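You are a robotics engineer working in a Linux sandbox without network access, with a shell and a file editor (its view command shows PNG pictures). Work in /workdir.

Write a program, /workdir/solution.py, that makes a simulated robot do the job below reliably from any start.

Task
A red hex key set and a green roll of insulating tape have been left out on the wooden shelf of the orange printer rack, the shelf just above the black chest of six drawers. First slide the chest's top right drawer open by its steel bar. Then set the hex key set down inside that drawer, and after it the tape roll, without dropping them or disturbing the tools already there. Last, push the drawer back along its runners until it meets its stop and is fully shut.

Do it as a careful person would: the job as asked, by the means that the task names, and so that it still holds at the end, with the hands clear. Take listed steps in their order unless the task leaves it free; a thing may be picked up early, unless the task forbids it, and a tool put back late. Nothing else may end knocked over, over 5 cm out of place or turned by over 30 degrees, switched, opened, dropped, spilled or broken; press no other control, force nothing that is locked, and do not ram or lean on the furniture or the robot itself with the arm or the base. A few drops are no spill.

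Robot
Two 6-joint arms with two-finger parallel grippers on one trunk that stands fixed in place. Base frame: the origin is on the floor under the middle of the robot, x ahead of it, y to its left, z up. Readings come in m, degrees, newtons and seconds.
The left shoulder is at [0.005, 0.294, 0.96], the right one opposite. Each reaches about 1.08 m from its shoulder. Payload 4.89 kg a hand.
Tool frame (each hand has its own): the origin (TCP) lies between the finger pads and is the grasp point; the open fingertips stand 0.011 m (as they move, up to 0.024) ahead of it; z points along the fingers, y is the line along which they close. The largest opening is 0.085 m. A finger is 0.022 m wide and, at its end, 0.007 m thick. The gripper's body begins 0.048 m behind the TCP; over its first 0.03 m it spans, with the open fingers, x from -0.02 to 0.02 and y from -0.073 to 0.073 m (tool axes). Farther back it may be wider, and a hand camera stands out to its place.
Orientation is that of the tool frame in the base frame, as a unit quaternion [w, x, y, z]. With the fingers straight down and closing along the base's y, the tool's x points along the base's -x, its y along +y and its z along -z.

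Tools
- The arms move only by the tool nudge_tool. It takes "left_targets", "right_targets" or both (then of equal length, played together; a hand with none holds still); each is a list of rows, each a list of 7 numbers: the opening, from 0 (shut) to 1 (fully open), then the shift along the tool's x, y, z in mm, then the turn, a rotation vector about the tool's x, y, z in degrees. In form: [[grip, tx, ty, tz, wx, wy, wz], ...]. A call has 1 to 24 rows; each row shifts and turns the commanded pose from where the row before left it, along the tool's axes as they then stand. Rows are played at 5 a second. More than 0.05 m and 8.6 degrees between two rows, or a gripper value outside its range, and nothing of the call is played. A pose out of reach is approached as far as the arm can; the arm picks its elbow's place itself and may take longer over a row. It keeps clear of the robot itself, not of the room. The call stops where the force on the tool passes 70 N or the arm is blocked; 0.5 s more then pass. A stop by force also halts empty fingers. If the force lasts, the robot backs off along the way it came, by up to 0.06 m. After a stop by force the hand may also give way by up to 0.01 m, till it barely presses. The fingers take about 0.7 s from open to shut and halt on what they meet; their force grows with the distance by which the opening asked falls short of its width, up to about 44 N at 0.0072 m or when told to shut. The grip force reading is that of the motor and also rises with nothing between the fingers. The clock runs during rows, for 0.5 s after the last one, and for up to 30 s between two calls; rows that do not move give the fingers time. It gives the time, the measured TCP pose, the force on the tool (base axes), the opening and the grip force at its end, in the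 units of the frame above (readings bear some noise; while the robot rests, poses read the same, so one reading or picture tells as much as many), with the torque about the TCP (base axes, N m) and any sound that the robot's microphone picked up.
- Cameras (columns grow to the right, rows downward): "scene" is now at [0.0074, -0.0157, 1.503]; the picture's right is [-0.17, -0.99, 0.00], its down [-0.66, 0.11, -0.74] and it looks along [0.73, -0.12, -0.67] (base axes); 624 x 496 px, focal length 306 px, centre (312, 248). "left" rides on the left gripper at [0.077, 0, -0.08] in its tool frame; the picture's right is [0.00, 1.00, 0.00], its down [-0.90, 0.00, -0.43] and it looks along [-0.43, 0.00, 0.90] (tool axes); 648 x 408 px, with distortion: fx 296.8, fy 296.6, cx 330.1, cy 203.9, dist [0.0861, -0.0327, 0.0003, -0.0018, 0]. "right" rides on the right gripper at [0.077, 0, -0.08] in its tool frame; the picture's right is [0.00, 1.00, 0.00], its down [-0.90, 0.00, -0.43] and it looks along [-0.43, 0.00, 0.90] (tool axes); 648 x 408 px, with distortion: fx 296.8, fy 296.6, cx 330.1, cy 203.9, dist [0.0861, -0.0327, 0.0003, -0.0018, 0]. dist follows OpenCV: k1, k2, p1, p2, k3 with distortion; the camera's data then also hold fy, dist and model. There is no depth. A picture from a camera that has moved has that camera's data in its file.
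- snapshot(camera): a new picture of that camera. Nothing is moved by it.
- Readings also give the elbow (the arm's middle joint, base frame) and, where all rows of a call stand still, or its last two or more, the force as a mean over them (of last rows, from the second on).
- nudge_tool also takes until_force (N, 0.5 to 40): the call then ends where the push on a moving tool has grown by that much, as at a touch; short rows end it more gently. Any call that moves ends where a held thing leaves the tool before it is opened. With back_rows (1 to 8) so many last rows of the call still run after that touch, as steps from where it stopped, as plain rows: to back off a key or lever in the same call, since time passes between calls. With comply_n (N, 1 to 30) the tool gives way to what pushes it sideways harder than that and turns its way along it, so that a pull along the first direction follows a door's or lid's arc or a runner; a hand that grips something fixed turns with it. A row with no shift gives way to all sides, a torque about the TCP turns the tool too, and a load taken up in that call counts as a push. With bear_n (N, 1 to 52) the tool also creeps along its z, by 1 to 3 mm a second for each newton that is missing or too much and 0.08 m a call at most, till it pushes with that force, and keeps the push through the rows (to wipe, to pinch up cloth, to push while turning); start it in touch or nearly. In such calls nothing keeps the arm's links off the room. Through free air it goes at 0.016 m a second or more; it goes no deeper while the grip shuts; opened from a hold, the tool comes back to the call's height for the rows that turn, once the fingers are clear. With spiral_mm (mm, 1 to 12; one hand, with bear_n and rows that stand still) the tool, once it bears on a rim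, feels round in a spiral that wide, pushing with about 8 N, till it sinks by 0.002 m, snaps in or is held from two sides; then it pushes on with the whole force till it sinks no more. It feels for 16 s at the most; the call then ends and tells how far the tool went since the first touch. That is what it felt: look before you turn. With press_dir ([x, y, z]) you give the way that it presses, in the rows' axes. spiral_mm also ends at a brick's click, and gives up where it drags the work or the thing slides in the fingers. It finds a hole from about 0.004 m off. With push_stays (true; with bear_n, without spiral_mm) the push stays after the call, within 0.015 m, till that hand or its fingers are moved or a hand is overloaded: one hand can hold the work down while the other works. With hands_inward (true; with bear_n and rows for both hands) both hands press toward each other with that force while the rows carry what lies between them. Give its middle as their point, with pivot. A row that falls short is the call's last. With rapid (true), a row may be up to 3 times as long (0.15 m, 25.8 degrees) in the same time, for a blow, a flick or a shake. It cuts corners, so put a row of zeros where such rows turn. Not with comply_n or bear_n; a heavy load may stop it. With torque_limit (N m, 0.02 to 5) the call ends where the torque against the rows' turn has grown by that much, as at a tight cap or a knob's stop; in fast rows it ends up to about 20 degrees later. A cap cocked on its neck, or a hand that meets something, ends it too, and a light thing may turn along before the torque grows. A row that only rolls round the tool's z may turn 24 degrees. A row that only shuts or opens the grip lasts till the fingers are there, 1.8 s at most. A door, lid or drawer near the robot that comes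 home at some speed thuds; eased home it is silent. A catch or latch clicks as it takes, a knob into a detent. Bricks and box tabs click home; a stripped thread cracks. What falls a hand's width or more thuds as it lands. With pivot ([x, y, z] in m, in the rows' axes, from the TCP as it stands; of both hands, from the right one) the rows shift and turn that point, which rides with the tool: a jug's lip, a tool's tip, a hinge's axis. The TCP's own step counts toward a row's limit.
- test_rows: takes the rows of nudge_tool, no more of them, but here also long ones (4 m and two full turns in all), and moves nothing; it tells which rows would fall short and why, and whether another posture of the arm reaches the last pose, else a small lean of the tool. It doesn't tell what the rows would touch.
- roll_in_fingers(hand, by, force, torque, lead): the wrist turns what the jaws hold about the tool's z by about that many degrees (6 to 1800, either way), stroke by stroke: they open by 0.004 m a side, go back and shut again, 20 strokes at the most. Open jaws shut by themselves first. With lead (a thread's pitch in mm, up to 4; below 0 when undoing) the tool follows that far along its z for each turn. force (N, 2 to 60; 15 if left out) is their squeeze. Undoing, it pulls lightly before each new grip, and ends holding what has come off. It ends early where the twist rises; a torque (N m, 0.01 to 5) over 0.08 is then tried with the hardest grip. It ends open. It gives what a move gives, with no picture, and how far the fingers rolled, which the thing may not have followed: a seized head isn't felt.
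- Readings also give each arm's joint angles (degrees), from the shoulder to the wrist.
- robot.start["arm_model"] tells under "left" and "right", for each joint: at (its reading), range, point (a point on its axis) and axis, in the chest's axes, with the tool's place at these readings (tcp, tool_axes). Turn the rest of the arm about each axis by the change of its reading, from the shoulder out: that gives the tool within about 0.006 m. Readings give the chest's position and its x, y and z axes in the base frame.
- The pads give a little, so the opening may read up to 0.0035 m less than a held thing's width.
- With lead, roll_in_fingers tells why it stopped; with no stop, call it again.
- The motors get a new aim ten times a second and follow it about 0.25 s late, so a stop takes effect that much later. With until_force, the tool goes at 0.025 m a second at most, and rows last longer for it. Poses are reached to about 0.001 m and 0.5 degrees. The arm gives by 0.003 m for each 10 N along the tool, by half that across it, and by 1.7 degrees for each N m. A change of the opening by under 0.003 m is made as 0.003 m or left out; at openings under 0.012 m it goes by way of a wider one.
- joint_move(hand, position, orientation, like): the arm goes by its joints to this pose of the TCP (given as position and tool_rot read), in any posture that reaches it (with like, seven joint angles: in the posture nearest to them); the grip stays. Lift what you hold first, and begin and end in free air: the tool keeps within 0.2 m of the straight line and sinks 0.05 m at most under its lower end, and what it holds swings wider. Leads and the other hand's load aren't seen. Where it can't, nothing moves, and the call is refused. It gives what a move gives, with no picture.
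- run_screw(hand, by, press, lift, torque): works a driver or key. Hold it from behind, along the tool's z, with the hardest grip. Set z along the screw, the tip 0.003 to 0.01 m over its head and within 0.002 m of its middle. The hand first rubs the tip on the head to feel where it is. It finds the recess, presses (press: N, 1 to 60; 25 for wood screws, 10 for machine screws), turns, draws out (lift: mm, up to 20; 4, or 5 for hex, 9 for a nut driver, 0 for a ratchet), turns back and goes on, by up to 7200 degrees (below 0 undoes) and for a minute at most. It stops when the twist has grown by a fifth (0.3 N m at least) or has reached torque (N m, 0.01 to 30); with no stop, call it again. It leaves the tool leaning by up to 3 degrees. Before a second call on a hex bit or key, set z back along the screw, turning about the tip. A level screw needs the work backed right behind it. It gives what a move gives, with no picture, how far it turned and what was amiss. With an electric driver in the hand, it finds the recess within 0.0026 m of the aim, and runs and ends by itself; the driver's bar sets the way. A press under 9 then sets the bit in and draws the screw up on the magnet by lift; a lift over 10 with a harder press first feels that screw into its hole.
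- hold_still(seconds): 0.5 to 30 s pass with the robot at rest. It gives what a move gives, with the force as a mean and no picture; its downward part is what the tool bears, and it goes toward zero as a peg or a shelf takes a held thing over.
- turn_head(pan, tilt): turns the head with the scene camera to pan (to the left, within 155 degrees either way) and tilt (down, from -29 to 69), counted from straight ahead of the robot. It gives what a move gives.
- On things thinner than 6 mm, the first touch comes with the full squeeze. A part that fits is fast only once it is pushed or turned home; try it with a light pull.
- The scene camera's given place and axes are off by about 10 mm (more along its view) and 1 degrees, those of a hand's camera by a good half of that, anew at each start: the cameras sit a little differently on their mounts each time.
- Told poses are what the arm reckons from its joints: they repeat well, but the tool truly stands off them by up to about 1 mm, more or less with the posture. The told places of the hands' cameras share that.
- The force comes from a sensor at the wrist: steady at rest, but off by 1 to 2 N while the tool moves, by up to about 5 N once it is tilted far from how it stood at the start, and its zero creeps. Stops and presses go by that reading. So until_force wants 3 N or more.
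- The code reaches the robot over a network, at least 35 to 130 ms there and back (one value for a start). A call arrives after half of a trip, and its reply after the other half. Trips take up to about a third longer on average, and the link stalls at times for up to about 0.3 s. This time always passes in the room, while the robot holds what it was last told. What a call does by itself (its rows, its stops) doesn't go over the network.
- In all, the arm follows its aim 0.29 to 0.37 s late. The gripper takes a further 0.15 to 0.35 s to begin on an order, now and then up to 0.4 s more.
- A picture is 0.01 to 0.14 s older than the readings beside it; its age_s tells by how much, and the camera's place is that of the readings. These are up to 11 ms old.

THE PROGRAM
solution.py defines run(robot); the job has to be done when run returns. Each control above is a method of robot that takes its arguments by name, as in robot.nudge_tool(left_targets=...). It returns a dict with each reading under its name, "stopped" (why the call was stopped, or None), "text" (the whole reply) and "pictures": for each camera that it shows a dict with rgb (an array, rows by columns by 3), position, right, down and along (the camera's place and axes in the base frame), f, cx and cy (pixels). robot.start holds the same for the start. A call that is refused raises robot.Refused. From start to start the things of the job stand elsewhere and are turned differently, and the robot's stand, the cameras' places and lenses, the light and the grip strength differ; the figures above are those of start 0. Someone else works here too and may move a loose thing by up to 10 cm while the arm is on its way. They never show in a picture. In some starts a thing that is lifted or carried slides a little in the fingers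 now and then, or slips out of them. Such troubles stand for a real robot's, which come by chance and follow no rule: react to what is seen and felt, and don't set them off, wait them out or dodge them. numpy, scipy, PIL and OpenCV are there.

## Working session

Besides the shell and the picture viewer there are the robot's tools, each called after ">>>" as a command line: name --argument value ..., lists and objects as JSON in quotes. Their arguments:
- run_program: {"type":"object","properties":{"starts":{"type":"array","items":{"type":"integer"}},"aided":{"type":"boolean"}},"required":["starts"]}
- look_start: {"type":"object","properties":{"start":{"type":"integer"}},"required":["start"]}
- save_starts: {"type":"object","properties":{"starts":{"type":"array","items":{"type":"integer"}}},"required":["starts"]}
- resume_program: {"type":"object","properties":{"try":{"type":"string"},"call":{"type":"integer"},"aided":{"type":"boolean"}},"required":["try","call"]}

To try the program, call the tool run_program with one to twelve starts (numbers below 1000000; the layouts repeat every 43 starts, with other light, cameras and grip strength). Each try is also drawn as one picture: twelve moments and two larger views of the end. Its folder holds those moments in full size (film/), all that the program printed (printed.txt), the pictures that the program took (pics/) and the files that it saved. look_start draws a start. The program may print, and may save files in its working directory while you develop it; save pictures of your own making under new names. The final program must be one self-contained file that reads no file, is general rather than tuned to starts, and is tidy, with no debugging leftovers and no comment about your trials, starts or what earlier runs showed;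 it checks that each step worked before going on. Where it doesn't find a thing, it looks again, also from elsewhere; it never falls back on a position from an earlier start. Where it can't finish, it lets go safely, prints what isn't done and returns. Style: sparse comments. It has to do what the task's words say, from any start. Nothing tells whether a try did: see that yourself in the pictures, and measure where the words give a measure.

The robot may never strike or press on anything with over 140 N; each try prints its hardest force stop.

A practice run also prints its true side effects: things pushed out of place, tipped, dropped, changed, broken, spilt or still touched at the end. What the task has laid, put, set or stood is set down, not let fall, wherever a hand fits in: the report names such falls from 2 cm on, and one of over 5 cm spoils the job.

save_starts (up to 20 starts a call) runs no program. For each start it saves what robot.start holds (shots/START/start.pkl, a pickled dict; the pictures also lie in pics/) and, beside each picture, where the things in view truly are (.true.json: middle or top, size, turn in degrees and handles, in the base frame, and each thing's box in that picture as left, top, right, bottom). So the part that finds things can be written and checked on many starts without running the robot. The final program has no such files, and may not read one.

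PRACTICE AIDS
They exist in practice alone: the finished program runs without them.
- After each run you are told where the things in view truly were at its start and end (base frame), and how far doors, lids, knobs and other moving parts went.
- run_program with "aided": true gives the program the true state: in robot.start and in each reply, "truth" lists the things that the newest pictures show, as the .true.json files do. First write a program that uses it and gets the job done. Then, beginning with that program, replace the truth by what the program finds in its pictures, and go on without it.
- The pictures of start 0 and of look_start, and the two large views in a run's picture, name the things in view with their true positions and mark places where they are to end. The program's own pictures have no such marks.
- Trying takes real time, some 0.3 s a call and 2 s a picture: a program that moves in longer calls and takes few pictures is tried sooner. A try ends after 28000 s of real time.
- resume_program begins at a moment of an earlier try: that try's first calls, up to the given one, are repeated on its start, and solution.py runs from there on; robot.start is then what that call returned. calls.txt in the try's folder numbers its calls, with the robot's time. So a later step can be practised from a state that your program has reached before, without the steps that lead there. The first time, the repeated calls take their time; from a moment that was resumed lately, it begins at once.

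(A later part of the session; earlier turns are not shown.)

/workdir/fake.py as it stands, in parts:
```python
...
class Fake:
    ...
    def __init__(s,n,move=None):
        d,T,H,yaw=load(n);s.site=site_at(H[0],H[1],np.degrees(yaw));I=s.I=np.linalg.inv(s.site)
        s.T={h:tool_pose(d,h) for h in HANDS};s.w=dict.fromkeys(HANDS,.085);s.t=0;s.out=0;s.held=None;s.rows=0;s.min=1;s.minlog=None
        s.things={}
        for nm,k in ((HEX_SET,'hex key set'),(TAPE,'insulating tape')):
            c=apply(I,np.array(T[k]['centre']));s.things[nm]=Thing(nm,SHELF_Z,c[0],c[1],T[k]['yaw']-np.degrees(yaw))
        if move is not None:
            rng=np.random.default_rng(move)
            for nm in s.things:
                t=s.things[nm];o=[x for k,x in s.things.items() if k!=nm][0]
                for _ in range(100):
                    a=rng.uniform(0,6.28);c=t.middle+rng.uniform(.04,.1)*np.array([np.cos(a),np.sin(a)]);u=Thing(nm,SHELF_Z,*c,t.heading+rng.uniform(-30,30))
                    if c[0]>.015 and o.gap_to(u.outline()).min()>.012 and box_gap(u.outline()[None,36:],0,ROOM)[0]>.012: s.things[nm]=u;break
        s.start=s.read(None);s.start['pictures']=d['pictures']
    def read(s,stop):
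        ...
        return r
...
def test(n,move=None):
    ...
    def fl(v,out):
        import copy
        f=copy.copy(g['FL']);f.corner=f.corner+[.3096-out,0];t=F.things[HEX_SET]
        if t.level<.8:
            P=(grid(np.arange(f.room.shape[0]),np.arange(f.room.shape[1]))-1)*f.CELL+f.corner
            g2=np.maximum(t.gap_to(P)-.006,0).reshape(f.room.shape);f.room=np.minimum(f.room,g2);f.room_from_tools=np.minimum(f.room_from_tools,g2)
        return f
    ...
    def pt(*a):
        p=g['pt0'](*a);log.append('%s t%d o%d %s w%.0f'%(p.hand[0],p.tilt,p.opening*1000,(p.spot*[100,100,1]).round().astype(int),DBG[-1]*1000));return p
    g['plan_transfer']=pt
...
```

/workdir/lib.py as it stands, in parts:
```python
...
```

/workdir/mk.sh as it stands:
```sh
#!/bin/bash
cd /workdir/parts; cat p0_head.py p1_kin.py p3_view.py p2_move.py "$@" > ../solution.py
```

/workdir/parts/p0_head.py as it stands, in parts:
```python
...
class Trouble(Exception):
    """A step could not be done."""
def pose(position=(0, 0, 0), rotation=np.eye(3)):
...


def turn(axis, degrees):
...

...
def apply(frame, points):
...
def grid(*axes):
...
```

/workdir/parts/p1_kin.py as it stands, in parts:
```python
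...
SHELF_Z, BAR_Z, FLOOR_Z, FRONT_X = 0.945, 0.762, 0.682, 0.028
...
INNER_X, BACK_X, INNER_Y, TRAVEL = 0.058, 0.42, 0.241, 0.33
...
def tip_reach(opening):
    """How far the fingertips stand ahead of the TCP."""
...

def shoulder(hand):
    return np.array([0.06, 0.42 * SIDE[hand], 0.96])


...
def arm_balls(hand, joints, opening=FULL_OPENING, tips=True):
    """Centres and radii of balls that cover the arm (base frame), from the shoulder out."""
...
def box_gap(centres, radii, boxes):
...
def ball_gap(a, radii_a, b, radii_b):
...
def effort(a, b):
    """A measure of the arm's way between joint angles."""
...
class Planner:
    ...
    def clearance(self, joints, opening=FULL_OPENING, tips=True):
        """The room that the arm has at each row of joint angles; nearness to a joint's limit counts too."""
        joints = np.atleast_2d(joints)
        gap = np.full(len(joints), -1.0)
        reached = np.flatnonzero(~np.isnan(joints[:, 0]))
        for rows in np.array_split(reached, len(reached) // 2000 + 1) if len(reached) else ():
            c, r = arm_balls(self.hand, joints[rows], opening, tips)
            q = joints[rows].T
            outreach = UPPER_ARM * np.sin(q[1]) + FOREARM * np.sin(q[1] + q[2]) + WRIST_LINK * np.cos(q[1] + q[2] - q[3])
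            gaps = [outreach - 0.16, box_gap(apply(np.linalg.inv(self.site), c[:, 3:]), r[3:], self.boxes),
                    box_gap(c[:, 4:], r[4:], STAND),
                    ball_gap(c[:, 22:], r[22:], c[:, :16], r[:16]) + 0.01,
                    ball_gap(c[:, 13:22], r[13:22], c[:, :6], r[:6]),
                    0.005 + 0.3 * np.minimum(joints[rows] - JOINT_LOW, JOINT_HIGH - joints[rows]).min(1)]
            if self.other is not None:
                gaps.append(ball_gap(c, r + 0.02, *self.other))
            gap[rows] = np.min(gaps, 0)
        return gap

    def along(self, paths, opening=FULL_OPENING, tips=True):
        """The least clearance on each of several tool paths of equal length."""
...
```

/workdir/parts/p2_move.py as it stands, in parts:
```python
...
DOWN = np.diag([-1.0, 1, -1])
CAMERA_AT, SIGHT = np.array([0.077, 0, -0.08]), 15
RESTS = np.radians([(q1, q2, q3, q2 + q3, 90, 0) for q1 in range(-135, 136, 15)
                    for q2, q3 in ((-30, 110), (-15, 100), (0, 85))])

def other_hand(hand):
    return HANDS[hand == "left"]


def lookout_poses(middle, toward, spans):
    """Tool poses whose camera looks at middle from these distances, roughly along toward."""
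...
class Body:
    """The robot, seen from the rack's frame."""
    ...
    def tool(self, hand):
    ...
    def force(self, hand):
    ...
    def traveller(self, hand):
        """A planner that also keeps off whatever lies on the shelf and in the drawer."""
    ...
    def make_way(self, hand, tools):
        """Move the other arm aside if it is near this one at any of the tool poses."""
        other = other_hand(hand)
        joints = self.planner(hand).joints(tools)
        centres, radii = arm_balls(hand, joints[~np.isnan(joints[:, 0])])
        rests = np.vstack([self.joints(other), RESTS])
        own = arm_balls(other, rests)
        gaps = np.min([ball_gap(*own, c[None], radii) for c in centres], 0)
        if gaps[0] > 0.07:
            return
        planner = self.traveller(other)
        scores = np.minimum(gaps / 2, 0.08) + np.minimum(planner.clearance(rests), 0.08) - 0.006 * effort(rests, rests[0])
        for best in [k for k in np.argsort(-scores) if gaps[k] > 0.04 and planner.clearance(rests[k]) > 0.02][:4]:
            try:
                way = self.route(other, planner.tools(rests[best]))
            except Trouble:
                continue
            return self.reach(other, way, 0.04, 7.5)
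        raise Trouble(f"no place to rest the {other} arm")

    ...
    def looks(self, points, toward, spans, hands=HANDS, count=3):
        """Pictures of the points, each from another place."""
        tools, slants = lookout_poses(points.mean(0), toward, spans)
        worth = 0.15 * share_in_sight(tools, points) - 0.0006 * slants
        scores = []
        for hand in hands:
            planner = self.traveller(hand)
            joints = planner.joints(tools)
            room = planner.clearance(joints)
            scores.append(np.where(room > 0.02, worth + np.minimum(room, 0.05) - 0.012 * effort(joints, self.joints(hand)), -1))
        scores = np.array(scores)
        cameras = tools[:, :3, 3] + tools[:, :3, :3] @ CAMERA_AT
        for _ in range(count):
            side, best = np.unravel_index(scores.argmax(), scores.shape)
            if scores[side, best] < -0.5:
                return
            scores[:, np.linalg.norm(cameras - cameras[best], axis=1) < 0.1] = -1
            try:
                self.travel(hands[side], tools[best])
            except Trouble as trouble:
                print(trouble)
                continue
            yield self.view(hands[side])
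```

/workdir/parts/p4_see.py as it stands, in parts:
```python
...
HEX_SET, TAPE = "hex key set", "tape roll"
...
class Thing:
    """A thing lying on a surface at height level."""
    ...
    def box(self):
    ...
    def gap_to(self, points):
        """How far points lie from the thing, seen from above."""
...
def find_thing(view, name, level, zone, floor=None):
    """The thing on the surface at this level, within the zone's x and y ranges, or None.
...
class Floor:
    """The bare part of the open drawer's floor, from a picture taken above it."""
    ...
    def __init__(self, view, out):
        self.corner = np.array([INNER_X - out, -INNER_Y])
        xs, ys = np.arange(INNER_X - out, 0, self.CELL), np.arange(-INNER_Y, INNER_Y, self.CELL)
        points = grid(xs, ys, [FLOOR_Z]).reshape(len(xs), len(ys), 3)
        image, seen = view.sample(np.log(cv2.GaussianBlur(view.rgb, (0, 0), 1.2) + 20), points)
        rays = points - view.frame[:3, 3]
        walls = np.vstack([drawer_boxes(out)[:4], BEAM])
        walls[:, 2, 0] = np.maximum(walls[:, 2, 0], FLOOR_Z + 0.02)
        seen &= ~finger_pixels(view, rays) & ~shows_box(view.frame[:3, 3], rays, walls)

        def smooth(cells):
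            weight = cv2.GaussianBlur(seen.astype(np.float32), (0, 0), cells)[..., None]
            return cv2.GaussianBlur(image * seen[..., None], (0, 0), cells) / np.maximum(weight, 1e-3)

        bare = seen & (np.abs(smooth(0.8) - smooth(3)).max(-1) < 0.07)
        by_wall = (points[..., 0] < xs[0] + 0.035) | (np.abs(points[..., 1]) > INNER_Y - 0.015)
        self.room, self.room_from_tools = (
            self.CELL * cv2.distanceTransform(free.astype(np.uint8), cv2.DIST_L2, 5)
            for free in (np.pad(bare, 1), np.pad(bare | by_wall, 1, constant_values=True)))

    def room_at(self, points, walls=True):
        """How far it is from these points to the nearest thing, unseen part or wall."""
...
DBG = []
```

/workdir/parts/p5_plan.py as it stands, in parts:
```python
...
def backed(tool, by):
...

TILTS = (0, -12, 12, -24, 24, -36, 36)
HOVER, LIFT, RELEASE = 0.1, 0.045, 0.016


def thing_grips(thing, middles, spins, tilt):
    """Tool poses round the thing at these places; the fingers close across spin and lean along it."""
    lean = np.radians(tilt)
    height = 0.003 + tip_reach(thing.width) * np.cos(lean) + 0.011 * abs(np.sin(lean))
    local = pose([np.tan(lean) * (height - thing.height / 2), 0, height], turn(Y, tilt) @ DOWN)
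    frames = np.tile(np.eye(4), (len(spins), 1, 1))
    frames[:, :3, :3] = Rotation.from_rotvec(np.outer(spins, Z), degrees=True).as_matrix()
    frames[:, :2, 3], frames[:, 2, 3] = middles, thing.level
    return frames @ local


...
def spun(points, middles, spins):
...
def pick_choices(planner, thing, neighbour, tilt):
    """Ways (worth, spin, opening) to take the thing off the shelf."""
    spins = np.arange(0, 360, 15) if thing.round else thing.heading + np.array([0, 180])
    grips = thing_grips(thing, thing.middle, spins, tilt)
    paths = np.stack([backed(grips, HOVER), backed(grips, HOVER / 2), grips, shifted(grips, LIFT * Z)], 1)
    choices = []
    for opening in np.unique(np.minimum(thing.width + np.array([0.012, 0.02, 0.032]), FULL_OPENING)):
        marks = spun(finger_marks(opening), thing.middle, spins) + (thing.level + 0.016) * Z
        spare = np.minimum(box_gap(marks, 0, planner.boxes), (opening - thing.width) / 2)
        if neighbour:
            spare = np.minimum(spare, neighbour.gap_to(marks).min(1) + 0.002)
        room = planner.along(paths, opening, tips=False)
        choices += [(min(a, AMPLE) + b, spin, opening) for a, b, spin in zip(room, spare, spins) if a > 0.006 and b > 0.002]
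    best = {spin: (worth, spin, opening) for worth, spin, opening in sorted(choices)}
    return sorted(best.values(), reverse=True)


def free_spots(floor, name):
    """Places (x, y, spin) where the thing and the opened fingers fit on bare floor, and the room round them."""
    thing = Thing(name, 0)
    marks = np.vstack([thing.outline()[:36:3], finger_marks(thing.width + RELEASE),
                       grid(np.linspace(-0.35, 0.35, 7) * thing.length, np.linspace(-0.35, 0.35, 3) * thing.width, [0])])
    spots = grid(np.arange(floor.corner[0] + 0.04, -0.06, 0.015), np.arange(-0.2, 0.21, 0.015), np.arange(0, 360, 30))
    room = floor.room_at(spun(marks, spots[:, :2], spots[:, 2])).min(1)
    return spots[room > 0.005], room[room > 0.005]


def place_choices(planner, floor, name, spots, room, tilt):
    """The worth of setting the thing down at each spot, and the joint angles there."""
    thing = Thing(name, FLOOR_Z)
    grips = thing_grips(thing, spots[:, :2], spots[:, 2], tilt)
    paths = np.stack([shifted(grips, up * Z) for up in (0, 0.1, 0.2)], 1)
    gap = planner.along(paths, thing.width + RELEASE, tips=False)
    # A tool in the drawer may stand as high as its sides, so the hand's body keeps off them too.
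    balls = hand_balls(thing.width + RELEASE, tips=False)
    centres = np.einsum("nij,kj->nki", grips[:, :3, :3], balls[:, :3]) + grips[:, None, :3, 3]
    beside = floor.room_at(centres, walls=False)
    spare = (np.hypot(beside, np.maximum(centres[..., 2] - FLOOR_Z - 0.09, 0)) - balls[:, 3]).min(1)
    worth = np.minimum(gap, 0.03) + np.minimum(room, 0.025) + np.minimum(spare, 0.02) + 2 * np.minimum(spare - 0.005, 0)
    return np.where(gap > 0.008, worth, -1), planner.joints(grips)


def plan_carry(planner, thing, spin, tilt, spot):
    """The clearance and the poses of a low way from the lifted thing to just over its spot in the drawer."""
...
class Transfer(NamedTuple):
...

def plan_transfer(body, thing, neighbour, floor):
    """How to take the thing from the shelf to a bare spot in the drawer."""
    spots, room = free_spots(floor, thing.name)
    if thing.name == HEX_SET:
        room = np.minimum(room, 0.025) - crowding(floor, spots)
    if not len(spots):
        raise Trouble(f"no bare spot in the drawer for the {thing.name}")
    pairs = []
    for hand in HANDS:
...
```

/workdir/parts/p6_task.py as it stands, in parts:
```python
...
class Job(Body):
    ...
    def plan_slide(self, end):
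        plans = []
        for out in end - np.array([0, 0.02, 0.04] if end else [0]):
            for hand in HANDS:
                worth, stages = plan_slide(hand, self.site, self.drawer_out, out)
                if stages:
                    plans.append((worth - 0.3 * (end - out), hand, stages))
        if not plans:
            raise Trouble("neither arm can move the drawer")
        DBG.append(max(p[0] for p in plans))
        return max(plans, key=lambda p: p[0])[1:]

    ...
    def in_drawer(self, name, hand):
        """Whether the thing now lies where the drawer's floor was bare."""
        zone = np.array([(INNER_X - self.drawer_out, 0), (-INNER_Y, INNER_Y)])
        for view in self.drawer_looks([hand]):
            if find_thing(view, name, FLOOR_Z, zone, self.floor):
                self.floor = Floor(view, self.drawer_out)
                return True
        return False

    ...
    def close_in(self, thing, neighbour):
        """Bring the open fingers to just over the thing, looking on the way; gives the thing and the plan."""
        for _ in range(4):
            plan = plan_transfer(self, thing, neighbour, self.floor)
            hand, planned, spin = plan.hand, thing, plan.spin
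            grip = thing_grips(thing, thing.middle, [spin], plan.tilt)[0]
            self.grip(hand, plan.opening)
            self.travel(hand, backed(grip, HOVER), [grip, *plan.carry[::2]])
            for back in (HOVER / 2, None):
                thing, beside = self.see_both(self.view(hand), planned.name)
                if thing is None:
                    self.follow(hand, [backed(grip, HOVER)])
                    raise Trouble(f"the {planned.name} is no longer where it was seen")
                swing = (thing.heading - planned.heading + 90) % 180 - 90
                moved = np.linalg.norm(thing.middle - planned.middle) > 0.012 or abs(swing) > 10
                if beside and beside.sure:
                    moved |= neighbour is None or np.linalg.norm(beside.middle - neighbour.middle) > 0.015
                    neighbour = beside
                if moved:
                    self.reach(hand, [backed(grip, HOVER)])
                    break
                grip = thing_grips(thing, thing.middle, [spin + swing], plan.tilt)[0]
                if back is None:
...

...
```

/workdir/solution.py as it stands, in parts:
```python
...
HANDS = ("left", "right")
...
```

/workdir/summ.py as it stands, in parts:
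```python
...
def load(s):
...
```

```bash
cd /workdir && python3 - <<'E'
s=open('parts/p2_move.py').read()
s=s.replace("range(-135, 136, 15)","range(-105, 46, 15)")
s=s.replace("- 0.006 * effort(rests, rests[0])","- 0.01 * effort(rests, rests[0])")
open('parts/p2_move.py','w').write(s)

s=open('parts/p5_plan.py').read()
a=s.index("def plan_transfer(")
s=s[:a]+'''def reaches(body, thing, obstacles, neighbour, floor):
    """Free spots for the thing, and for each arm and tilt the ways to pick it and the worth of each spot."""
    spots, room = free_spots(floor, thing.name)
    if not len(spots):
        raise Trouble(f"no bare spot in the drawer for the {thing.name}")
    ways = []
    for hand, tilt in itertools.product(HANDS, TILTS):
        planner = body.planner(hand, *[other.box() for other in obstacles])
        picks = pick_choices(planner, thing, neighbour, tilt)
        if picks:
            worths, joints = place_choices(planner, floor, thing.name, spots, room, tilt)
            ways.append((planner, tilt, picks, worths - 0.0003 * abs(tilt), joints))
    return spots, ways


def crowding(body, tape, floor, spots):
    """How much the tape roll's best spot loses with the hex key set at each of these."""
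    others, ways = reaches(body, tape, [], None, floor)
    if not ways:
        return 0
    worths = np.max([picks[0][0] + worths for _, _, picks, worths, _ in ways], 0)
    left = [(worths - 2 * np.maximum(0.065 - Thing(HEX_SET, FLOOR_Z, *spot).gap_to(others), 0)).max() for spot in spots]
    return worths.max() - np.array(left)


def plan_transfer(body, thing, neighbour, floor):
    """How to take the thing from the shelf to a bare spot in the drawer."""
    spots, ways = reaches(body, thing, floor.added + ([neighbour] if neighbour else []), neighbour, floor)
    loss = crowding(body, neighbour, floor, spots) if thing.name == HEX_SET and neighbour else 0
    pairs = []
    for planner, tilt, picks, worths, joints in ways:
        for worth, spin, opening in picks[:12]:
            there = planner.joints(thing_grips(thing, thing.middle, [spin], tilt))[0]
            totals = (worth + worths - loss - 0.003 * effort(joints, there)
                      - 0.002 * effort(there, body.joints(planner.hand)))
            pairs += [(totals[k], planner, spin, tilt, opening, spots[k])
                      for k in np.argsort(-totals)[:3] if worths[k] > -0.5]
    plans = []
    for total, planner, spin, tilt, opening, spot in sorted(pairs, key=lambda p: -p[0])[:60]:
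        if plans and total < max(p[0] for p in plans):
            break
        gap, carry = plan_carry(planner, thing, spin, tilt, spot)
        if gap > 0.006:
            plans.append((total + min(gap - 0.02, 0), Transfer(planner.hand, spin, tilt, opening, spot, carry)))
    if not plans:
        raise Trouble(f"neither arm can take the {thing.name} to the drawer")
    DBG.append(max(p[0] for p in plans))
    return max(plans, key=lambda p: p[0])[1]


'''
s=s.replace('''    room = floor.room_at(spun(marks, spots[:, :2], spots[:, 2])).min(1)
''','''    points = spun(marks, spots[:, :2], spots[:, 2])
    room = np.min([floor.room_at(points)] + [other.gap_to(points) for other in floor.added], axis=(0, 2))
''')
s=s.replace("    gap = planner.along(paths, thing.width + RELEASE, tips=False)\n","    gap = planner.along(paths, thing.width + RELEASE, tips=False)\n")
open('parts/p5_plan.py','w').write(s)

s=open('parts/p4_see.py').read()
s=s.replace("        self.corner = np.array([INNER_X - out, -INNER_Y])\n","        self.corner, self.added = np.array([INNER_X - out, -INNER_Y]), []\n")
open('parts/p4_see.py','w').write(s)

s=open('parts/p6_task.py').read()
s=s.replace('''            if find_thing(view, name, FLOOR_Z, zone, self.floor):
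                self.floor = Floor(view, self.drawer_out)
                return True''','''            thing = find_thing(view, name, FLOOR_Z, zone, self.floor)
            if thing:
                self.floor.added.append(thing)
                return True''')
s=s.replace("plans.append((worth - 0.3 * (end - out), hand, stages))","""aside = abs(shoulder(hand)[1] - self.site[1, 3])
                    plans.append((worth - 0.3 * (end - out) - 0.015 * aside, hand, stages))""")
open('parts/p6_task.py','w').write(s)

s=open('fake.py').read()
a=s.index("        if t.level<.8:");b=s.index("        return f\n")
s=s[:a]+s[b:]
s=s.replace("f=copy.copy(g['FL']);","f=copy.copy(g['FL']);f.added=[];")
s=s.replace("        s.things={}\n","        s.things={}\n        T.setdefault('hex key set',{'centre':apply(s.site,np.array([.09,.46,.96])),'yaw':50})\n        T.setdefault('insulating tape',{'centre':apply(s.site,np.array([.09,.3,.96])),'yaw':50})\n")
open('fake.py','w').write(s)
E
cat > fk.sh <<'E'
export OMP_NUM_THREADS=1 OPENBLAS_NUM_THREADS=1; (python3 fake.py $(seq 0 21) > /tmp/f1.txt 2>&1 &  python3 fake.py $(seq 22 42) > /tmp/f2.txt 2>&1; wait); cat /tmp/f1.txt /tmp/f2.txt | tr -s ' ' | tr -d ','
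E
bash fk.sh
```

```text
0 | cpu 8 t 143 min 14 | r [(0 5 0 0.08) (-15 50 0 0.31)] w28 | l t0 o66 [-15 10 60] w107 | l t24 o85 [ -9 -17 120] w78
1 | cpu 9 t 151 min 18 | r [(-15 5 0 0.07) (-15 50 0 0.29)] w22 | l t0 o66 [-15 16 60] w105 | l t-12 o85 [-13 6 270] w94
2 | cpu 9 t 149 min 22 | r [(-15 5 0 0.07) (-15 50 0 0.29)] w22 | l t-12 o66 [-13 16 60] w93 | l t-12 o85 [-13 6 270] w101
3 | cpu 5 t 131 min 10 | r [(0 0 0 0.08) (0 35 0 0.31)] w41 | r t0 o66 [-15 10 60] w109 | r t-24 o85 [-11 -18 270] w73
 ('right' array([-0.11 -0.18 0.87]) array([-39. 44. 76. 136. 108. 49.]))
4 | cpu 7 t 136 min 18 | l [(-15 0 0 0.12) (-15 50 0 0.31)] w21 | l t0 o54 [-17 16 60] w87 | l t0 o85 [-12 4 0] w108
5 | cpu 9 t 151 min 11 | r [(-15 5 0 0.07) (-15 50 0 0.29)] w22 | l t-12 o54 [-13 16 60] w67 | l t-24 o85 [-13 4 270] w89
6 | cpu 6 t 144 min 18 | r [(0 5 0 0.08) (0 50 0 0.31)] w29 | l t24 o66 [-15 16 240] w87 | l t-12 o85 [-15 6 270] w100
7 | cpu 7 t 141 min 24 | l [(0 0 180 0.08) (0 50 180 0.31)] w25 | l t0 o66 [-15 10 60] w107 | l t12 o85 [-11 -14 120] w92
8 | cpu 8 t 143 min 18 | r [(0 5 0 0.08) (0 50 0 0.31)] w29 | l t0 o54 [-17 16 60] w75 | l t12 o85 [-15 4 60] w102
9 | cpu 7 t 139 min 9 | l [(-15 0 0 0.12) (-15 50 0 0.31)] w21 | l t0 o66 [-17 16 60] w72 | l t0 o85 [-12 4 0] w108
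 ('left' array([0.11 0.48 1.04]) array([ 4. 43. 46. 88. 90. 3.]))
10 | cpu 4 t 131 min 15 | r [(0 -8 0 0.12) (0 20 0 0.31)] w47 | r t-24 o46 [-14 4 300] w86 | l t12 o85 [-15 16 210] w91
11 | cpu 4 t 131 min 22 | r [(15 -8 0 0.08) (15 20 0 0.31)] w41 | r t-12 o66 [-15 6 300] w91 | r t12 o85 [-11 -14 120] w96
12 | cpu 6 t 151 min 18 | r [(0 5 0 0.08) (0 50 0 0.31)] w29 | l t0 o54 [-17 16 60] w79 | l t12 o85 [-15 4 60] w102
13 | cpu 7 t 153 min 18 | r [(0 5 180 0.08) (0 50 180 0.31)] w29 | l t0 o66 [-17 16 60] w106 | l t-24 o85 [-15 4 270] w93
14 | cpu 5 t 139 min 14 | r [(0 0 0 0.08) (15 35 0 0.31)] w40 | r t12 o66 [-15 10 240] w97 | r t24 o85 [ -9 -17 120] w88
15 | cpu 4 t 129 min 15 | r [(-30 -8 0 0.15) (0 20 0 0.31)] w45 | r t-24 o66 [-14 4 300] w74 | l t12 o85 [-15 16 210] w87
16 | cpu 5 t 139 min 24 | r [(15 -8 0 0.08) (15 20 0 0.31)] w41 | r t12 o66 [-11 -14 120] w103 | r t-24 o85 [-15 4 270] w91
17 | cpu 4 t 135 min 18 | l [(0 -8 0 0.08) (15 35 0 0.31)] w38 | l t24 o66 [-15 16 240] w95 | l t-24 o85 [-15 4 270] w93
18 | cpu 5 t 138 min 17 | r [(15 5 0 0.04) (30 35 0 0.31)] w20 | r t12 o66 [-11 -14 120] w99 | r t36 o74 [-15 4 90] w52
19 | cpu 4 t 147 min 22 | r [(0 -8 0 0.08) (-30 35 0 0.31)] w35 | l t-12 o66 [-15 16 60] w88 | l t24 o85 [-15 4 90] w92
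20 | cpu 7 t 148 min 14 | r [(0 5 0 0.08) (-15 50 0 0.31)] w28 | l t0 o66 [-15 10 60] w104 | l t24 o85 [ -9 -17 120] w90
21 | cpu 6 t 151 min 14 | r [(-30 -8 0 0.15) (0 20 0 0.31)] w45 | r t24 o66 [-14 4 120] w86 | r t24 o85 [ -9 -17 120] w89
22 | cpu 3 t 126 min 15 | l [(-45 5 180 0.08) (-15 20 180 0.31)] w14 | l t12 o66 [-14 7 210] w94 | l t-12 o85 [-15 16 60] w85
23 | cpu 4 t 123 min 14 | r [(-15 0 0 0.27) (0 5 0 0.31)] w39 | l t12 o66 [-15 16 210] w87 | l t-24 o85 [-15 7 300] w81
24 | cpu 5 t 117 min 14 | r [(0 5 0 0.08) (15 20 0 0.31)] w33 | r t0 o66 [-15 10 60] w95 | r t24 o85 [ -9 -17 120] w85
25 | cpu 5 t 122 min 14 | r [(0 0 0 0.08) (15 35 0 0.31)] w40 | r t0 o66 [-15 10 60] w89 | r t24 o85 [ -9 -17 120] w87
26 | cpu 4 t 139 min 22 | r [(0 0 0 0.08) (0 50 0 0.31)] w31 | l t-24 o66 [-14 4 300] w71 | l t12 o85 [-14 16 210] w93
neither arm can take the hex key set to the drawer
neither arm can take the hex key set to the drawer
neither arm can take the hex key set to the drawer
neither arm can take the hex key set to the drawer
neither arm can take the hex key set to the drawer
Not done: the hex key set was not put in the drawer
27 | cpu 3 t 44 min 34
no place to rest the right arm
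28 | cpu 18 t 145 min 18 | l [(-15 -8 0 0.08) (-15 50 0 0.31)] w23 | l t0 o66 [-17 16 60] w91 | l t-12 o85 [-15 6 270] w95
29 | cpu 5 t 121 min 14 | r [(0 0 0 0.08) (15 35 0 0.31)] w40 | r t0 o66 [-15 10 60] w103 | r t24 o85 [ -9 -17 120] w82
30 | cpu 7 t 143 min 14 | r [(0 5 180 0.08) (-15 50 180 0.31)] w28 | l t0 o66 [-15 10 60] w100 | l t24 o85 [ -9 -17 120] w85
no place to rest the right arm
31 | cpu 7 t 147 min 22 | l [(-15 -8 0 0.08) (-15 50 0 0.31)] w23 | l t-12 o66 [-15 16 60] w102 | l t-12 o85 [-15 6 270] w91
32 | cpu 5 t 132 min 22 | l [(-30 0 0 0.15) (0 35 0 0.31)] w29 | l t0 o66 [-15 10 60] w84 | l t12 o85 [-12 -15 150] w93
33 | cpu 4 t 127 min 15 | l [(-45 5 180 0.08) (-15 20 180 0.31)] w14 | l t12 o54 [-14 7 210] w78 | l t12 o85 [-15 16 210] w96
34 | cpu 7 t 140 min 14 | l [(0 0 180 0.08) (0 50 180 0.31)] w25 | l t0 o66 [-15 10 60] w108 | l t24 o85 [ -9 -17 120] w82
35 | cpu 7 t 145 min 25 | l [(-15 0 0 0.19) (-15 50 0 0.31)] w21 | l t12 o66 [-15 15 240] w105 | l t-12 o85 [-15 4 270] w99
36 | cpu 5 t 130 min 14 | r [(-15 0 0 0.27) (0 5 0 0.31)] w39 | l t12 o66 [-15 10 150] w95 | r t24 o85 [ -9 -17 120] w77
37 | cpu 7 t 152 min 22 | r [(0 5 180 0.08) (0 50 180 0.31)] w29 | l t-12 o66 [-15 16 60] w100 | l t-12 o85 [-15 6 270] w101
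38 | cpu 5 t 142 min 14 | r [(0 -8 0 0.12) (0 20 0 0.31)] w47 | l t-24 o66 [-15 16 60] w73 | r t-24 o85 [-15 4 270] w82
neither arm can take the hex key set to the drawer
neither arm can take the hex key set to the drawer
neither arm can take the hex key set to the drawer
neither arm can take the hex key set to the drawer
neither arm can take the hex key set to the drawer
Not done: the hex key set was not put in the drawer
39 | cpu 4 t 45 min 25
40 | cpu 8 t 151 min 18 | l [(-15 0 0 0.12) (-15 50 0 0.31)] w21 | l t0 o66 [-17 16 60] w103 | l t-12 o85 [-15 6 270] w98
41 | cpu 7 t 154 min 22 | r [(0 5 180 0.08) (0 50 180 0.31)] w29 | l t-12 o66 [-15 16 60] w96 | l t-12 o85 [-15 6 270] w98
42 | cpu 6 t 152 min 18 | r [(0 5 0 0.08) (0 50 0 0.31)] w29 | l t0 o54 [-17 16 60] w79 | l t12 o85 [-15 4 60] w102
```

```bash
cd /workdir && cat > t.py <<'E'
from fake import *
for n in range(43):
    d,T,H,yaw=load(n);o=''
    for k in ('hex key set','insulating tape'):
        if k not in T: o+=' none';continue
        c=np.array(T[k]['centre']);ds=[np.linalg.norm((c-shoulder(h))[:2]) for h in HANDS];h=HANDS[int(np.argmin(ds))];v=c-shoulder(h)
        o+=' %s %.3f rel %3.0f'%(h[0],min(ds),(T[k]['yaw']-np.degrees(np.arctan2(v[1],v[0]))+90)%180-90)
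    if 'none' in o or max(float(x) for x in o.split()[1::4])>.86: print(n,H,o)
print(load(0)[0]['arm_model']['left'] if 0 else [ (j['range']) for j in load(0)[0]['arm_model']['left']['joints']] if 'joints' in load(0)[0]['arm_model']['left'] else load(0)[0]['arm_model']['left'].keys())
E
python3 t.py
```

```text
2 [ 0.769 -0.295  0.762]  l 0.846 rel  21 l 0.885 rel  -7
5 [ 0.769 -0.295  0.762]  l 0.844 rel  16 r 0.873 rel  -9
6 [ 0.819 -0.245  0.762]  l 0.875 rel  75 l 0.912 rel   6
11 [ 0.869 -0.645  0.762]  r 0.888 rel -14 r 0.845 rel  81
13 [ 0.819 -0.244  0.762]  l 0.819 rel   1 l 0.883 rel -35
16 [ 0.869 -0.645  0.762]  r 0.863 rel -55 r 0.868 rel -63
17 [0.869 0.005 0.762]  l 0.906 rel  39 l 0.868 rel -30
19 [ 0.869 -0.194  0.762]  l 0.917 rel  -5 l 0.931 rel -83
26 [ 0.869 -0.295  0.762]  l 0.905 rel   9 l 0.905 rel -22
27 [ 0.919 -0.245  0.762]  none l 0.980 rel  44
30 [ 0.769 -0.195  0.762]  l 0.827 rel -74 l 0.874 rel -46
37 [ 0.819 -0.244  0.762]  l 0.861 rel -20 l 0.866 rel  82
39 [ 0.819 -0.244  0.762]  l 0.864 rel  89 l 0.914 rel -37
41 [ 0.819 -0.244  0.762]  l 0.890 rel  31 l 0.909 rel -85
42 [ 0.819 -0.245  0.762]  l 0.839 rel  15 l 0.891 rel -33
dict_keys(['at', 'range', 'point', 'axis', 'slides', 'tcp', 'tool_axes'])
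```

```bash
cd /workdir && python3 - <<'E'
s=open('parts/p5_plan.py').read()
s=s.replace('''TILTS = (0, -12, 12, -24, 24, -36, 36)
''','''# The hand leans by (tilt, roll): round the line along which the fingers close, and across it.
EASY_LEANS = grid(np.arange(-36, 37, 12), [0])
FAR_LEANS = np.vstack([grid(np.arange(-40, 41, 20), [-18, -9, 9, 18]), grid([-48, 48], [0])])
''')
a=s.index("def thing_grips(");b=s.index("    frames = np.tile")
s=s[:a]+'''def thing_grips(thing, middles, spins, lean):
    """Tool poses round the thing at these places, with the fingers closing across spin."""
    axes = turn(Y, lean[0]) @ turn(X, lean[1]) @ DOWN
    height = 0.003 + np.abs(axes[2]) @ [0.011, thing.width / 2 + 0.017, tip_reach(thing.width)]
    local = backed(pose(thing.height / 2 * Z, axes), (height - thing.height / 2) / -axes[2, 2])
'''+s[b:]
s=s.replace("worths - 0.0003 * abs(tilt)","worths - np.abs(tilt) @ [0.0003, 0.001]")
s=s.replace("def reaches(body, thing, obstacles, neighbour, floor):","def reaches(body, thing, obstacles, neighbour, floor, leans):")
s=s.replace("itertools.product(HANDS, TILTS)","itertools.product(HANDS, leans)")
s=s.replace("reaches(body, tape, [], None, floor)","reaches(body, tape, [], None, floor, EASY_LEANS)")
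s=s.replace("        spare = np.minimum(box_gap(marks, 0, planner.boxes), (opening - thing.width) / 2)","""        span = thing.width + thing.height * np.sin(np.radians(abs(tilt[1])))
        spare = np.minimum(box_gap(marks, 0, planner.boxes), (opening - span) / 2)""")
a=s.index("def plan_transfer(")
s=s[:a]+'''def transfers(body, thing, neighbour, floor, leans):
    """The best few ways (worth, Transfer) with these leans."""
    spots, ways = reaches(body, thing, floor.added + ([neighbour] if neighbour else []), neighbour, floor, leans)
    loss = crowding(body, neighbour, floor, spots) if thing.name == HEX_SET and neighbour and ways else 0
    pairs = []
    for planner, tilt, picks, worths, joints in ways:
        for worth, spin, opening in picks[:12]:
            there = planner.joints(thing_grips(thing, thing.middle, [spin], tilt))[0]
            totals = (worth + worths - loss - 0.003 * effort(joints, there)
                      - 0.002 * effort(there, body.joints(planner.hand)))
            pairs += [(totals[k], planner, spin, tilt, opening, spots[k])
                      for k in np.argsort(-totals)[:3] if worths[k] > -0.5]
    plans = []
    for total, planner, spin, tilt, opening, spot in sorted(pairs, key=lambda p: -p[0])[:60]:
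        if plans and total < max(p[0] for p in plans):
            break
        gap, carry = plan_carry(planner, thing, spin, tilt, spot)
        if gap > 0.006:
            plans.append((total + min(gap - 0.02, 0), Transfer(planner.hand, spin, tilt, opening, spot, carry)))
    return plans


def plan_transfer(body, thing, neighbour, floor):
    """How to take the thing from the shelf to a bare spot in the drawer."""
    plans = transfers(body, thing, neighbour, floor, EASY_LEANS)
    if all(worth < 0.06 for worth, _ in plans):
        plans += transfers(body, thing, neighbour, floor, FAR_LEANS[-2:] if thing.round else FAR_LEANS)
    if not plans:
        raise Trouble(f"neither arm can take the {thing.name} to the drawer")
    DBG.append(max(p[0] for p in plans))
    return max(plans, key=lambda p: p[0])[1]


'''
a=s.index("HOVER, LIFT")
import re
s=s[:a]+re.sub(r'\btilt\b','lean',s[a:])
s=s.replace("    lean: float\n","    lean: np.ndarray\n")
open('parts/p5_plan.py','w').write(s)
s=open('parts/p6_task.py').read().replace("plan.tilt","plan.lean");open('parts/p6_task.py','w').write(s)
s=open('fake.py').read().replace("%s t%d o%d","%s t%s o%d").replace("p.tilt","p.lean");open('fake.py','w').write(s)
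E
python3 fake.py 27 39; cat > t.py <<'E'
from fake import *
mw0=Body.make_way
def mw(self,hand,tools):
  try: mw0(self,hand,tools)
  except Trouble:
    other = other_hand(hand)
    joints = self.planner(hand).joints(tools);print(np.degrees(joints[[0,-1]]).round(),np.degrees(self.joints(other)).round(),self.tool(other)[:3,3],self.tool(hand)[:3,3],self.drawer_out)
    centres, radii = arm_balls(hand, joints[~np.isnan(joints[:, 0])])
    rests = np.vstack([self.joints(other), RESTS])
    own = arm_balls(other, rests)
    gaps = np.min([ball_gap(*own, c[None], radii) for c in centres], 0)
    P=self.traveller(other);P.other=arm_balls(hand,self.joints(hand))
    print((gaps[1:]*1000).round().reshape(-1,3).T);print((P.clearance(rests)[1:]*1000).round().reshape(-1,3).T,P.clearance(rests)[0]);raise 
Body.make_way=mw
test(28);test(31)
E
python3 t.py
```

```text
27 | cpu 4 t 146 min 17 | r [(0, -8, 180, 0.08), (0, 35, 180, 0.31)] w43 | l t[20 18] o66 [-14  16 270] w69 | l t[36  0] o85 [-15   4  90] w75
39 | cpu 8 t 162 min 24 | r [(0, 5, 180, 0.08), (0, 50, 180, 0.31)] w29 | l t[ 0 -9] o66 [-15  16 120] w93 | l t[-12   0] o85 [-15   6 270] w98
[[ 66.  36. 114. 184. 118. -37.]
 [ 84.  30.  87. 112. 132.  60.]] [ 0. -3. 90. 87. 90.  0.] [-0.1401 -0.0892  1.164 ] [-0.3667  0.0236  0.8295] 0.30999999999999966
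[[   0.  -22.  -46.  -76.  -97. -107.  -94.  -78.  -35.  -33.  -53.]
 [  39.   30.   -6.  -37.  -55.  -76.  -87.  -85.  -72.  -38.  -49.]
 [  39.   39.   17.  -18.  -50.  -76.  -87.  -73.  -73.  -72.  -49.]]
[[108.  86.  80.  49.  33.  30.  39.  51.  75.  67.  48.]
 [124. 114.  80.  51.  33.  30.  39.  51.  75. 105.  50.]
 [124. 114.  80.  51.  33.  30.  12.  32.  75. 105.  31.]] 0.05115981966147003
no place to rest the right arm
28 | cpu 18 t 145 min 18 | l [(-15, -8, 0, 0.08), (-15, 50, 0, 0.31)] w23 | l t[0 0] o66 [-17  16  60] w91 | l t[-12   0] o85 [-15   6 270] w95
[[ 66.  36. 114. 184. 118. -37.]
 [ 84.  30.  87. 112. 132.  60.]] [-105.    0.   85.   85.   90.    0.] [-0.6067 -0.7335  1.1773] [-0.3667  0.0236  0.8295] 0.30999999999999955
[[   0.  -22.  -46.  -76.  -97. -107.  -94.  -78.  -35.  -33.  -53.]
 [  39.   30.   -6.  -37.  -55.  -76.  -87.  -85.  -72.  -38.  -49.]
 [  39.   39.   17.  -18.  -50.  -76.  -87.  -73.  -73.  -72.  -49.]]
[[108.  86.  80.  49.  33.  30.  39.  51.  75.  67.  48.]
 [124. 114.  80.  51.  33.  30.  39.  51.  75. 105.  50.]
 [124. 114.  80.  51.  33.  30.  12.  32.  75. 105.  31.]] 0.12374968092740321
no place to rest the right arm
31 | cpu 7 t 147 min 22 | l [(-15, -8, 0, 0.08), (-15, 50, 0, 0.31)] w23 | l t[-12   0] o66 [-15  16  60] w102 | l t[-12   0] o85 [-15   6 270] w91
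```

```bash
cd /workdir && python3 - <<'E'
s=open('parts/p1_kin.py').read()
s=s.replace('''                    0.005 + 0.3 *''','''                    (np.linalg.norm(c - shoulder(other_hand(self.hand)), axis=-1) - r).min(1) - 0.24,
                    0.005 + 0.3 *''')
s=s.replace('''def shoulder(hand):''','''def other_hand(hand):
    return HANDS[hand == "left"]


def shoulder(hand):''')
open('parts/p1_kin.py','w').write(s)
s=open('parts/p2_move.py').read()
s=s.replace('''def other_hand(hand):
    return HANDS[hand == "left"]


''','')
s=s.replace('''            scores.append(np.where(room > 0.02, worth + np.minimum(room, 0.05) - 0.012 * effort(joints, self.joints(hand)), -1))
''','''            cost = 0.012 * effort(joints, self.joints(hand)) + 0.05 * np.fmax(joints[:, 0] - 0.8, 0)
            scores.append(np.where(room > 0.02, worth + np.minimum(room, 0.05) - cost, -1))
''')
open('parts/p2_move.py','w').write(s)
E
bash fk.sh | awk -F'|' '/cpu/{printf "%s; ", $1; next}{print}'; cat > parts/dbg.py <<'E'


import pickle as _pk, time as _tm
_n=Body.nudge;_log=open('log.txt','w')
def _p(*a): print(*a,file=_log,flush=True)
np.set_printoptions(suppress=True,precision=4,linewidth=200)
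def _nudge(self,hand,rows,**o):
    r=_n(self,hand,rows,**o);L=self.now
    _p('  t',L['time_s'],hand[0],len(rows),self.tool(hand)[:3,3],'F',self.force(hand).round(1),'w',L[hand+'_opening'],np.degrees(self.joints(hand)).round().astype(int),o or '',(r or '')[:110],*[l for l in L['text'].split('\n') if 'sound' in l or 'reach' in l or 'heard' in l or 'short' in l])
    return r
Body.nudge=_nudge
_v=Body.view;_k=[0]
def _view(self,camera):
    v=_v(self,camera);_k[0]+=1
    _pk.dump(dict(picture=v.picture,frame=v.frame,site=self.site,out=self.drawer_out,now={k:x for k,x in self.now.items() if k!='pictures'},camera=camera,mount=self.mount[camera]),open('v%02d.pkl'%_k[0],'wb'))
    _p('view',_k[0],camera,'site',self.site[:2,3],round(np.degrees(np.arctan2(self.site[1,0],self.site[0,0])),2),'out %.4f'%self.drawer_out);return v
Body.view=_view
def _wrap(name,fmt):
    f=globals()[name]
    def g(*a,**k):
        r=f(*a,**k);_p(name,fmt(r,*a));return r
    globals()[name]=g
_wrap('find_thing',lambda t,v,n,*a:n[:3]+(' %s h%.1f mis %.1f'%(t.middle,t.heading,t.misfit*1000) if t else ' None'))
_wrap('find_bar',lambda r,*a:(r,DBG[-1][2]))
_wrap('find_rack',lambda r,*a:DBG[-1])
_wrap('calibrate',lambda r,*a:(r[0][:3,3],r[1]))
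_wrap('refine_rack',lambda r,*a:(r[:2,3],np.degrees(r[1,0])))
_wrap('plan_transfer',lambda r,*a:(r[:5],DBG[-1]))
_print=print
def print(*a,**k):
    _print(*a,**k)
    if 'file' not in k: _print('!!',*a,file=_log,flush=True)
E
./mk.sh p4_see.py p5_plan.py p6_task.py dbg.py; python3 -c "import solution"; rm -f log.txt
```

```text
0 ; 1 ; 2 ; 3 ;  ('right' array([-0.11 -0.18 0.87]) array([-39. 44. 76. 136. 108. 49.]))
4 ; 5 ; 6 ; 7 ; 8 ; 9 ;  ('left' array([0.11 0.48 1.07]) array([ 4. 43. 41. 84. 90. 3.]))
10 ; 11 ; 12 ; 13 ; 14 ; 15 ; 16 ; 17 ; 18 ; 19 ; 20 ; 21 ; 22 ; 23 ; 24 ; 25 ; 26 ; 27 ; 28 ; 29 ; 30 ; 31 ; 32 ; 33 ; 34 ; 35 ; 36 ; 37 ; 38 ; 39 ; 40 ; 41 ; 42 ; 
```

>>> run_program --starts '[0]'

```text
start 0: the program ran to its end; ended at 170 s after 75 calls; force stops 0; side effects: none; picture: runs/008_start0/film.png
truly, at the start (base frame, m): top right drawer middle [0.945, -0.194, 0.718], slid to 0.0 (shut 0.0, open 0.33); hex key set middle [0.82, 0.25, 0.959], turned 0.0 degrees; insulating tape middle [0.828, 0.107, 0.954], turned -103.0 degrees; printer eleven door middle [0.78, -0.168, 1.165], turned to 0.0 degrees (shut 0.0, open 125.0); printer eleven power switch middle [0.783, -0.341, 0.968], turned to 9.0 degrees (shut -9.0, open 9.0); printer eleven print key middle [0.779, -0.199, 1.369], slid to -0.0 (shut 0.0, open 0.002); printer eleven bed key middle [0.779, -0.173, 1.369], slid to -0.0 (shut 0.0, open 0.002); printer eleven load key middle [0.779, -0.147, 1.369], slid to -0.0 (shut 0.0, open 0.002); left feeder slot dial middle [0.784, -0.272, 1.458], turned to 150.0 degrees (shut 0.0, open 150.0); printer twelve door middle [0.784, -0.621, 1.165], turned to 0.0 degrees (shut 0.0, open 125.0)
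truly, at the end (base frame, m): top right drawer middle [0.945, -0.194, 0.718], slid to 0.0002 (shut 0.0, open 0.33); hex key set middle [0.929, -0.031, 0.696], turned 60.0 degrees; insulating tape middle [0.928, -0.139, 0.691], turned -133.0 degrees; cross screwdriver middle [0.887, -0.305, 0.697], turned -94.0 degrees; printer eleven power switch middle [0.783, -0.341, 0.968], turned to 9.0 degrees (shut -9.0, open 9.0); middle right drawer middle [0.945, -0.194, 0.57], slid to 0.0 (shut 0.0, open 0.33); glue stick middle [1.027, -0.245, 0.73], turned -90.0 degrees; pliers middle [1.022, -0.071, 0.69], turned -90.0 degrees; printer eleven door middle [0.78, -0.168, 1.165], turned to 0.0 degrees (shut 0.0, open 125.0); bottom right drawer middle [0.945, -0.194, 0.422], slid to 0.0 (shut 0.0, open 0.33)
truly, parts that move: top right drawer slides from 0 (shut) to 330 (open) mm: 0 at the start, 0 to 306.6 on the way, 0.2 at the end; printer eleven door turns from 0 (shut) to 125 (open) degrees: 0 at the start, 0 to 0 on the way, 0 at the end; printer eleven power switch turns from -9 (shut) to 9 (open) degrees: 9 at the start, 9 to 9 on the way, 9 at the end; printer eleven print key slides from 0 (shut) to 2 (open) mm: -0 at the start, -0 to -0 on the way, -0 at the end; printer eleven bed key slides from 0 (shut) to 2 (open) mm: -0 at the start, -0 to -0 on the way, -0 at the end; printer eleven load key slides from 0 (shut) to 2 (open) mm: -0 at the start, -0 to -0 on the way, -0 at the end; left feeder slot dial turns from 0 (shut) to 150 (open) degrees: 150 at the start, 150 to 150 on the way, 150 at the end; printer twelve door turns from 0 (shut) to 125 (open) degrees: 0 at the start, 0 to 0 on the way, 0 at the end
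```

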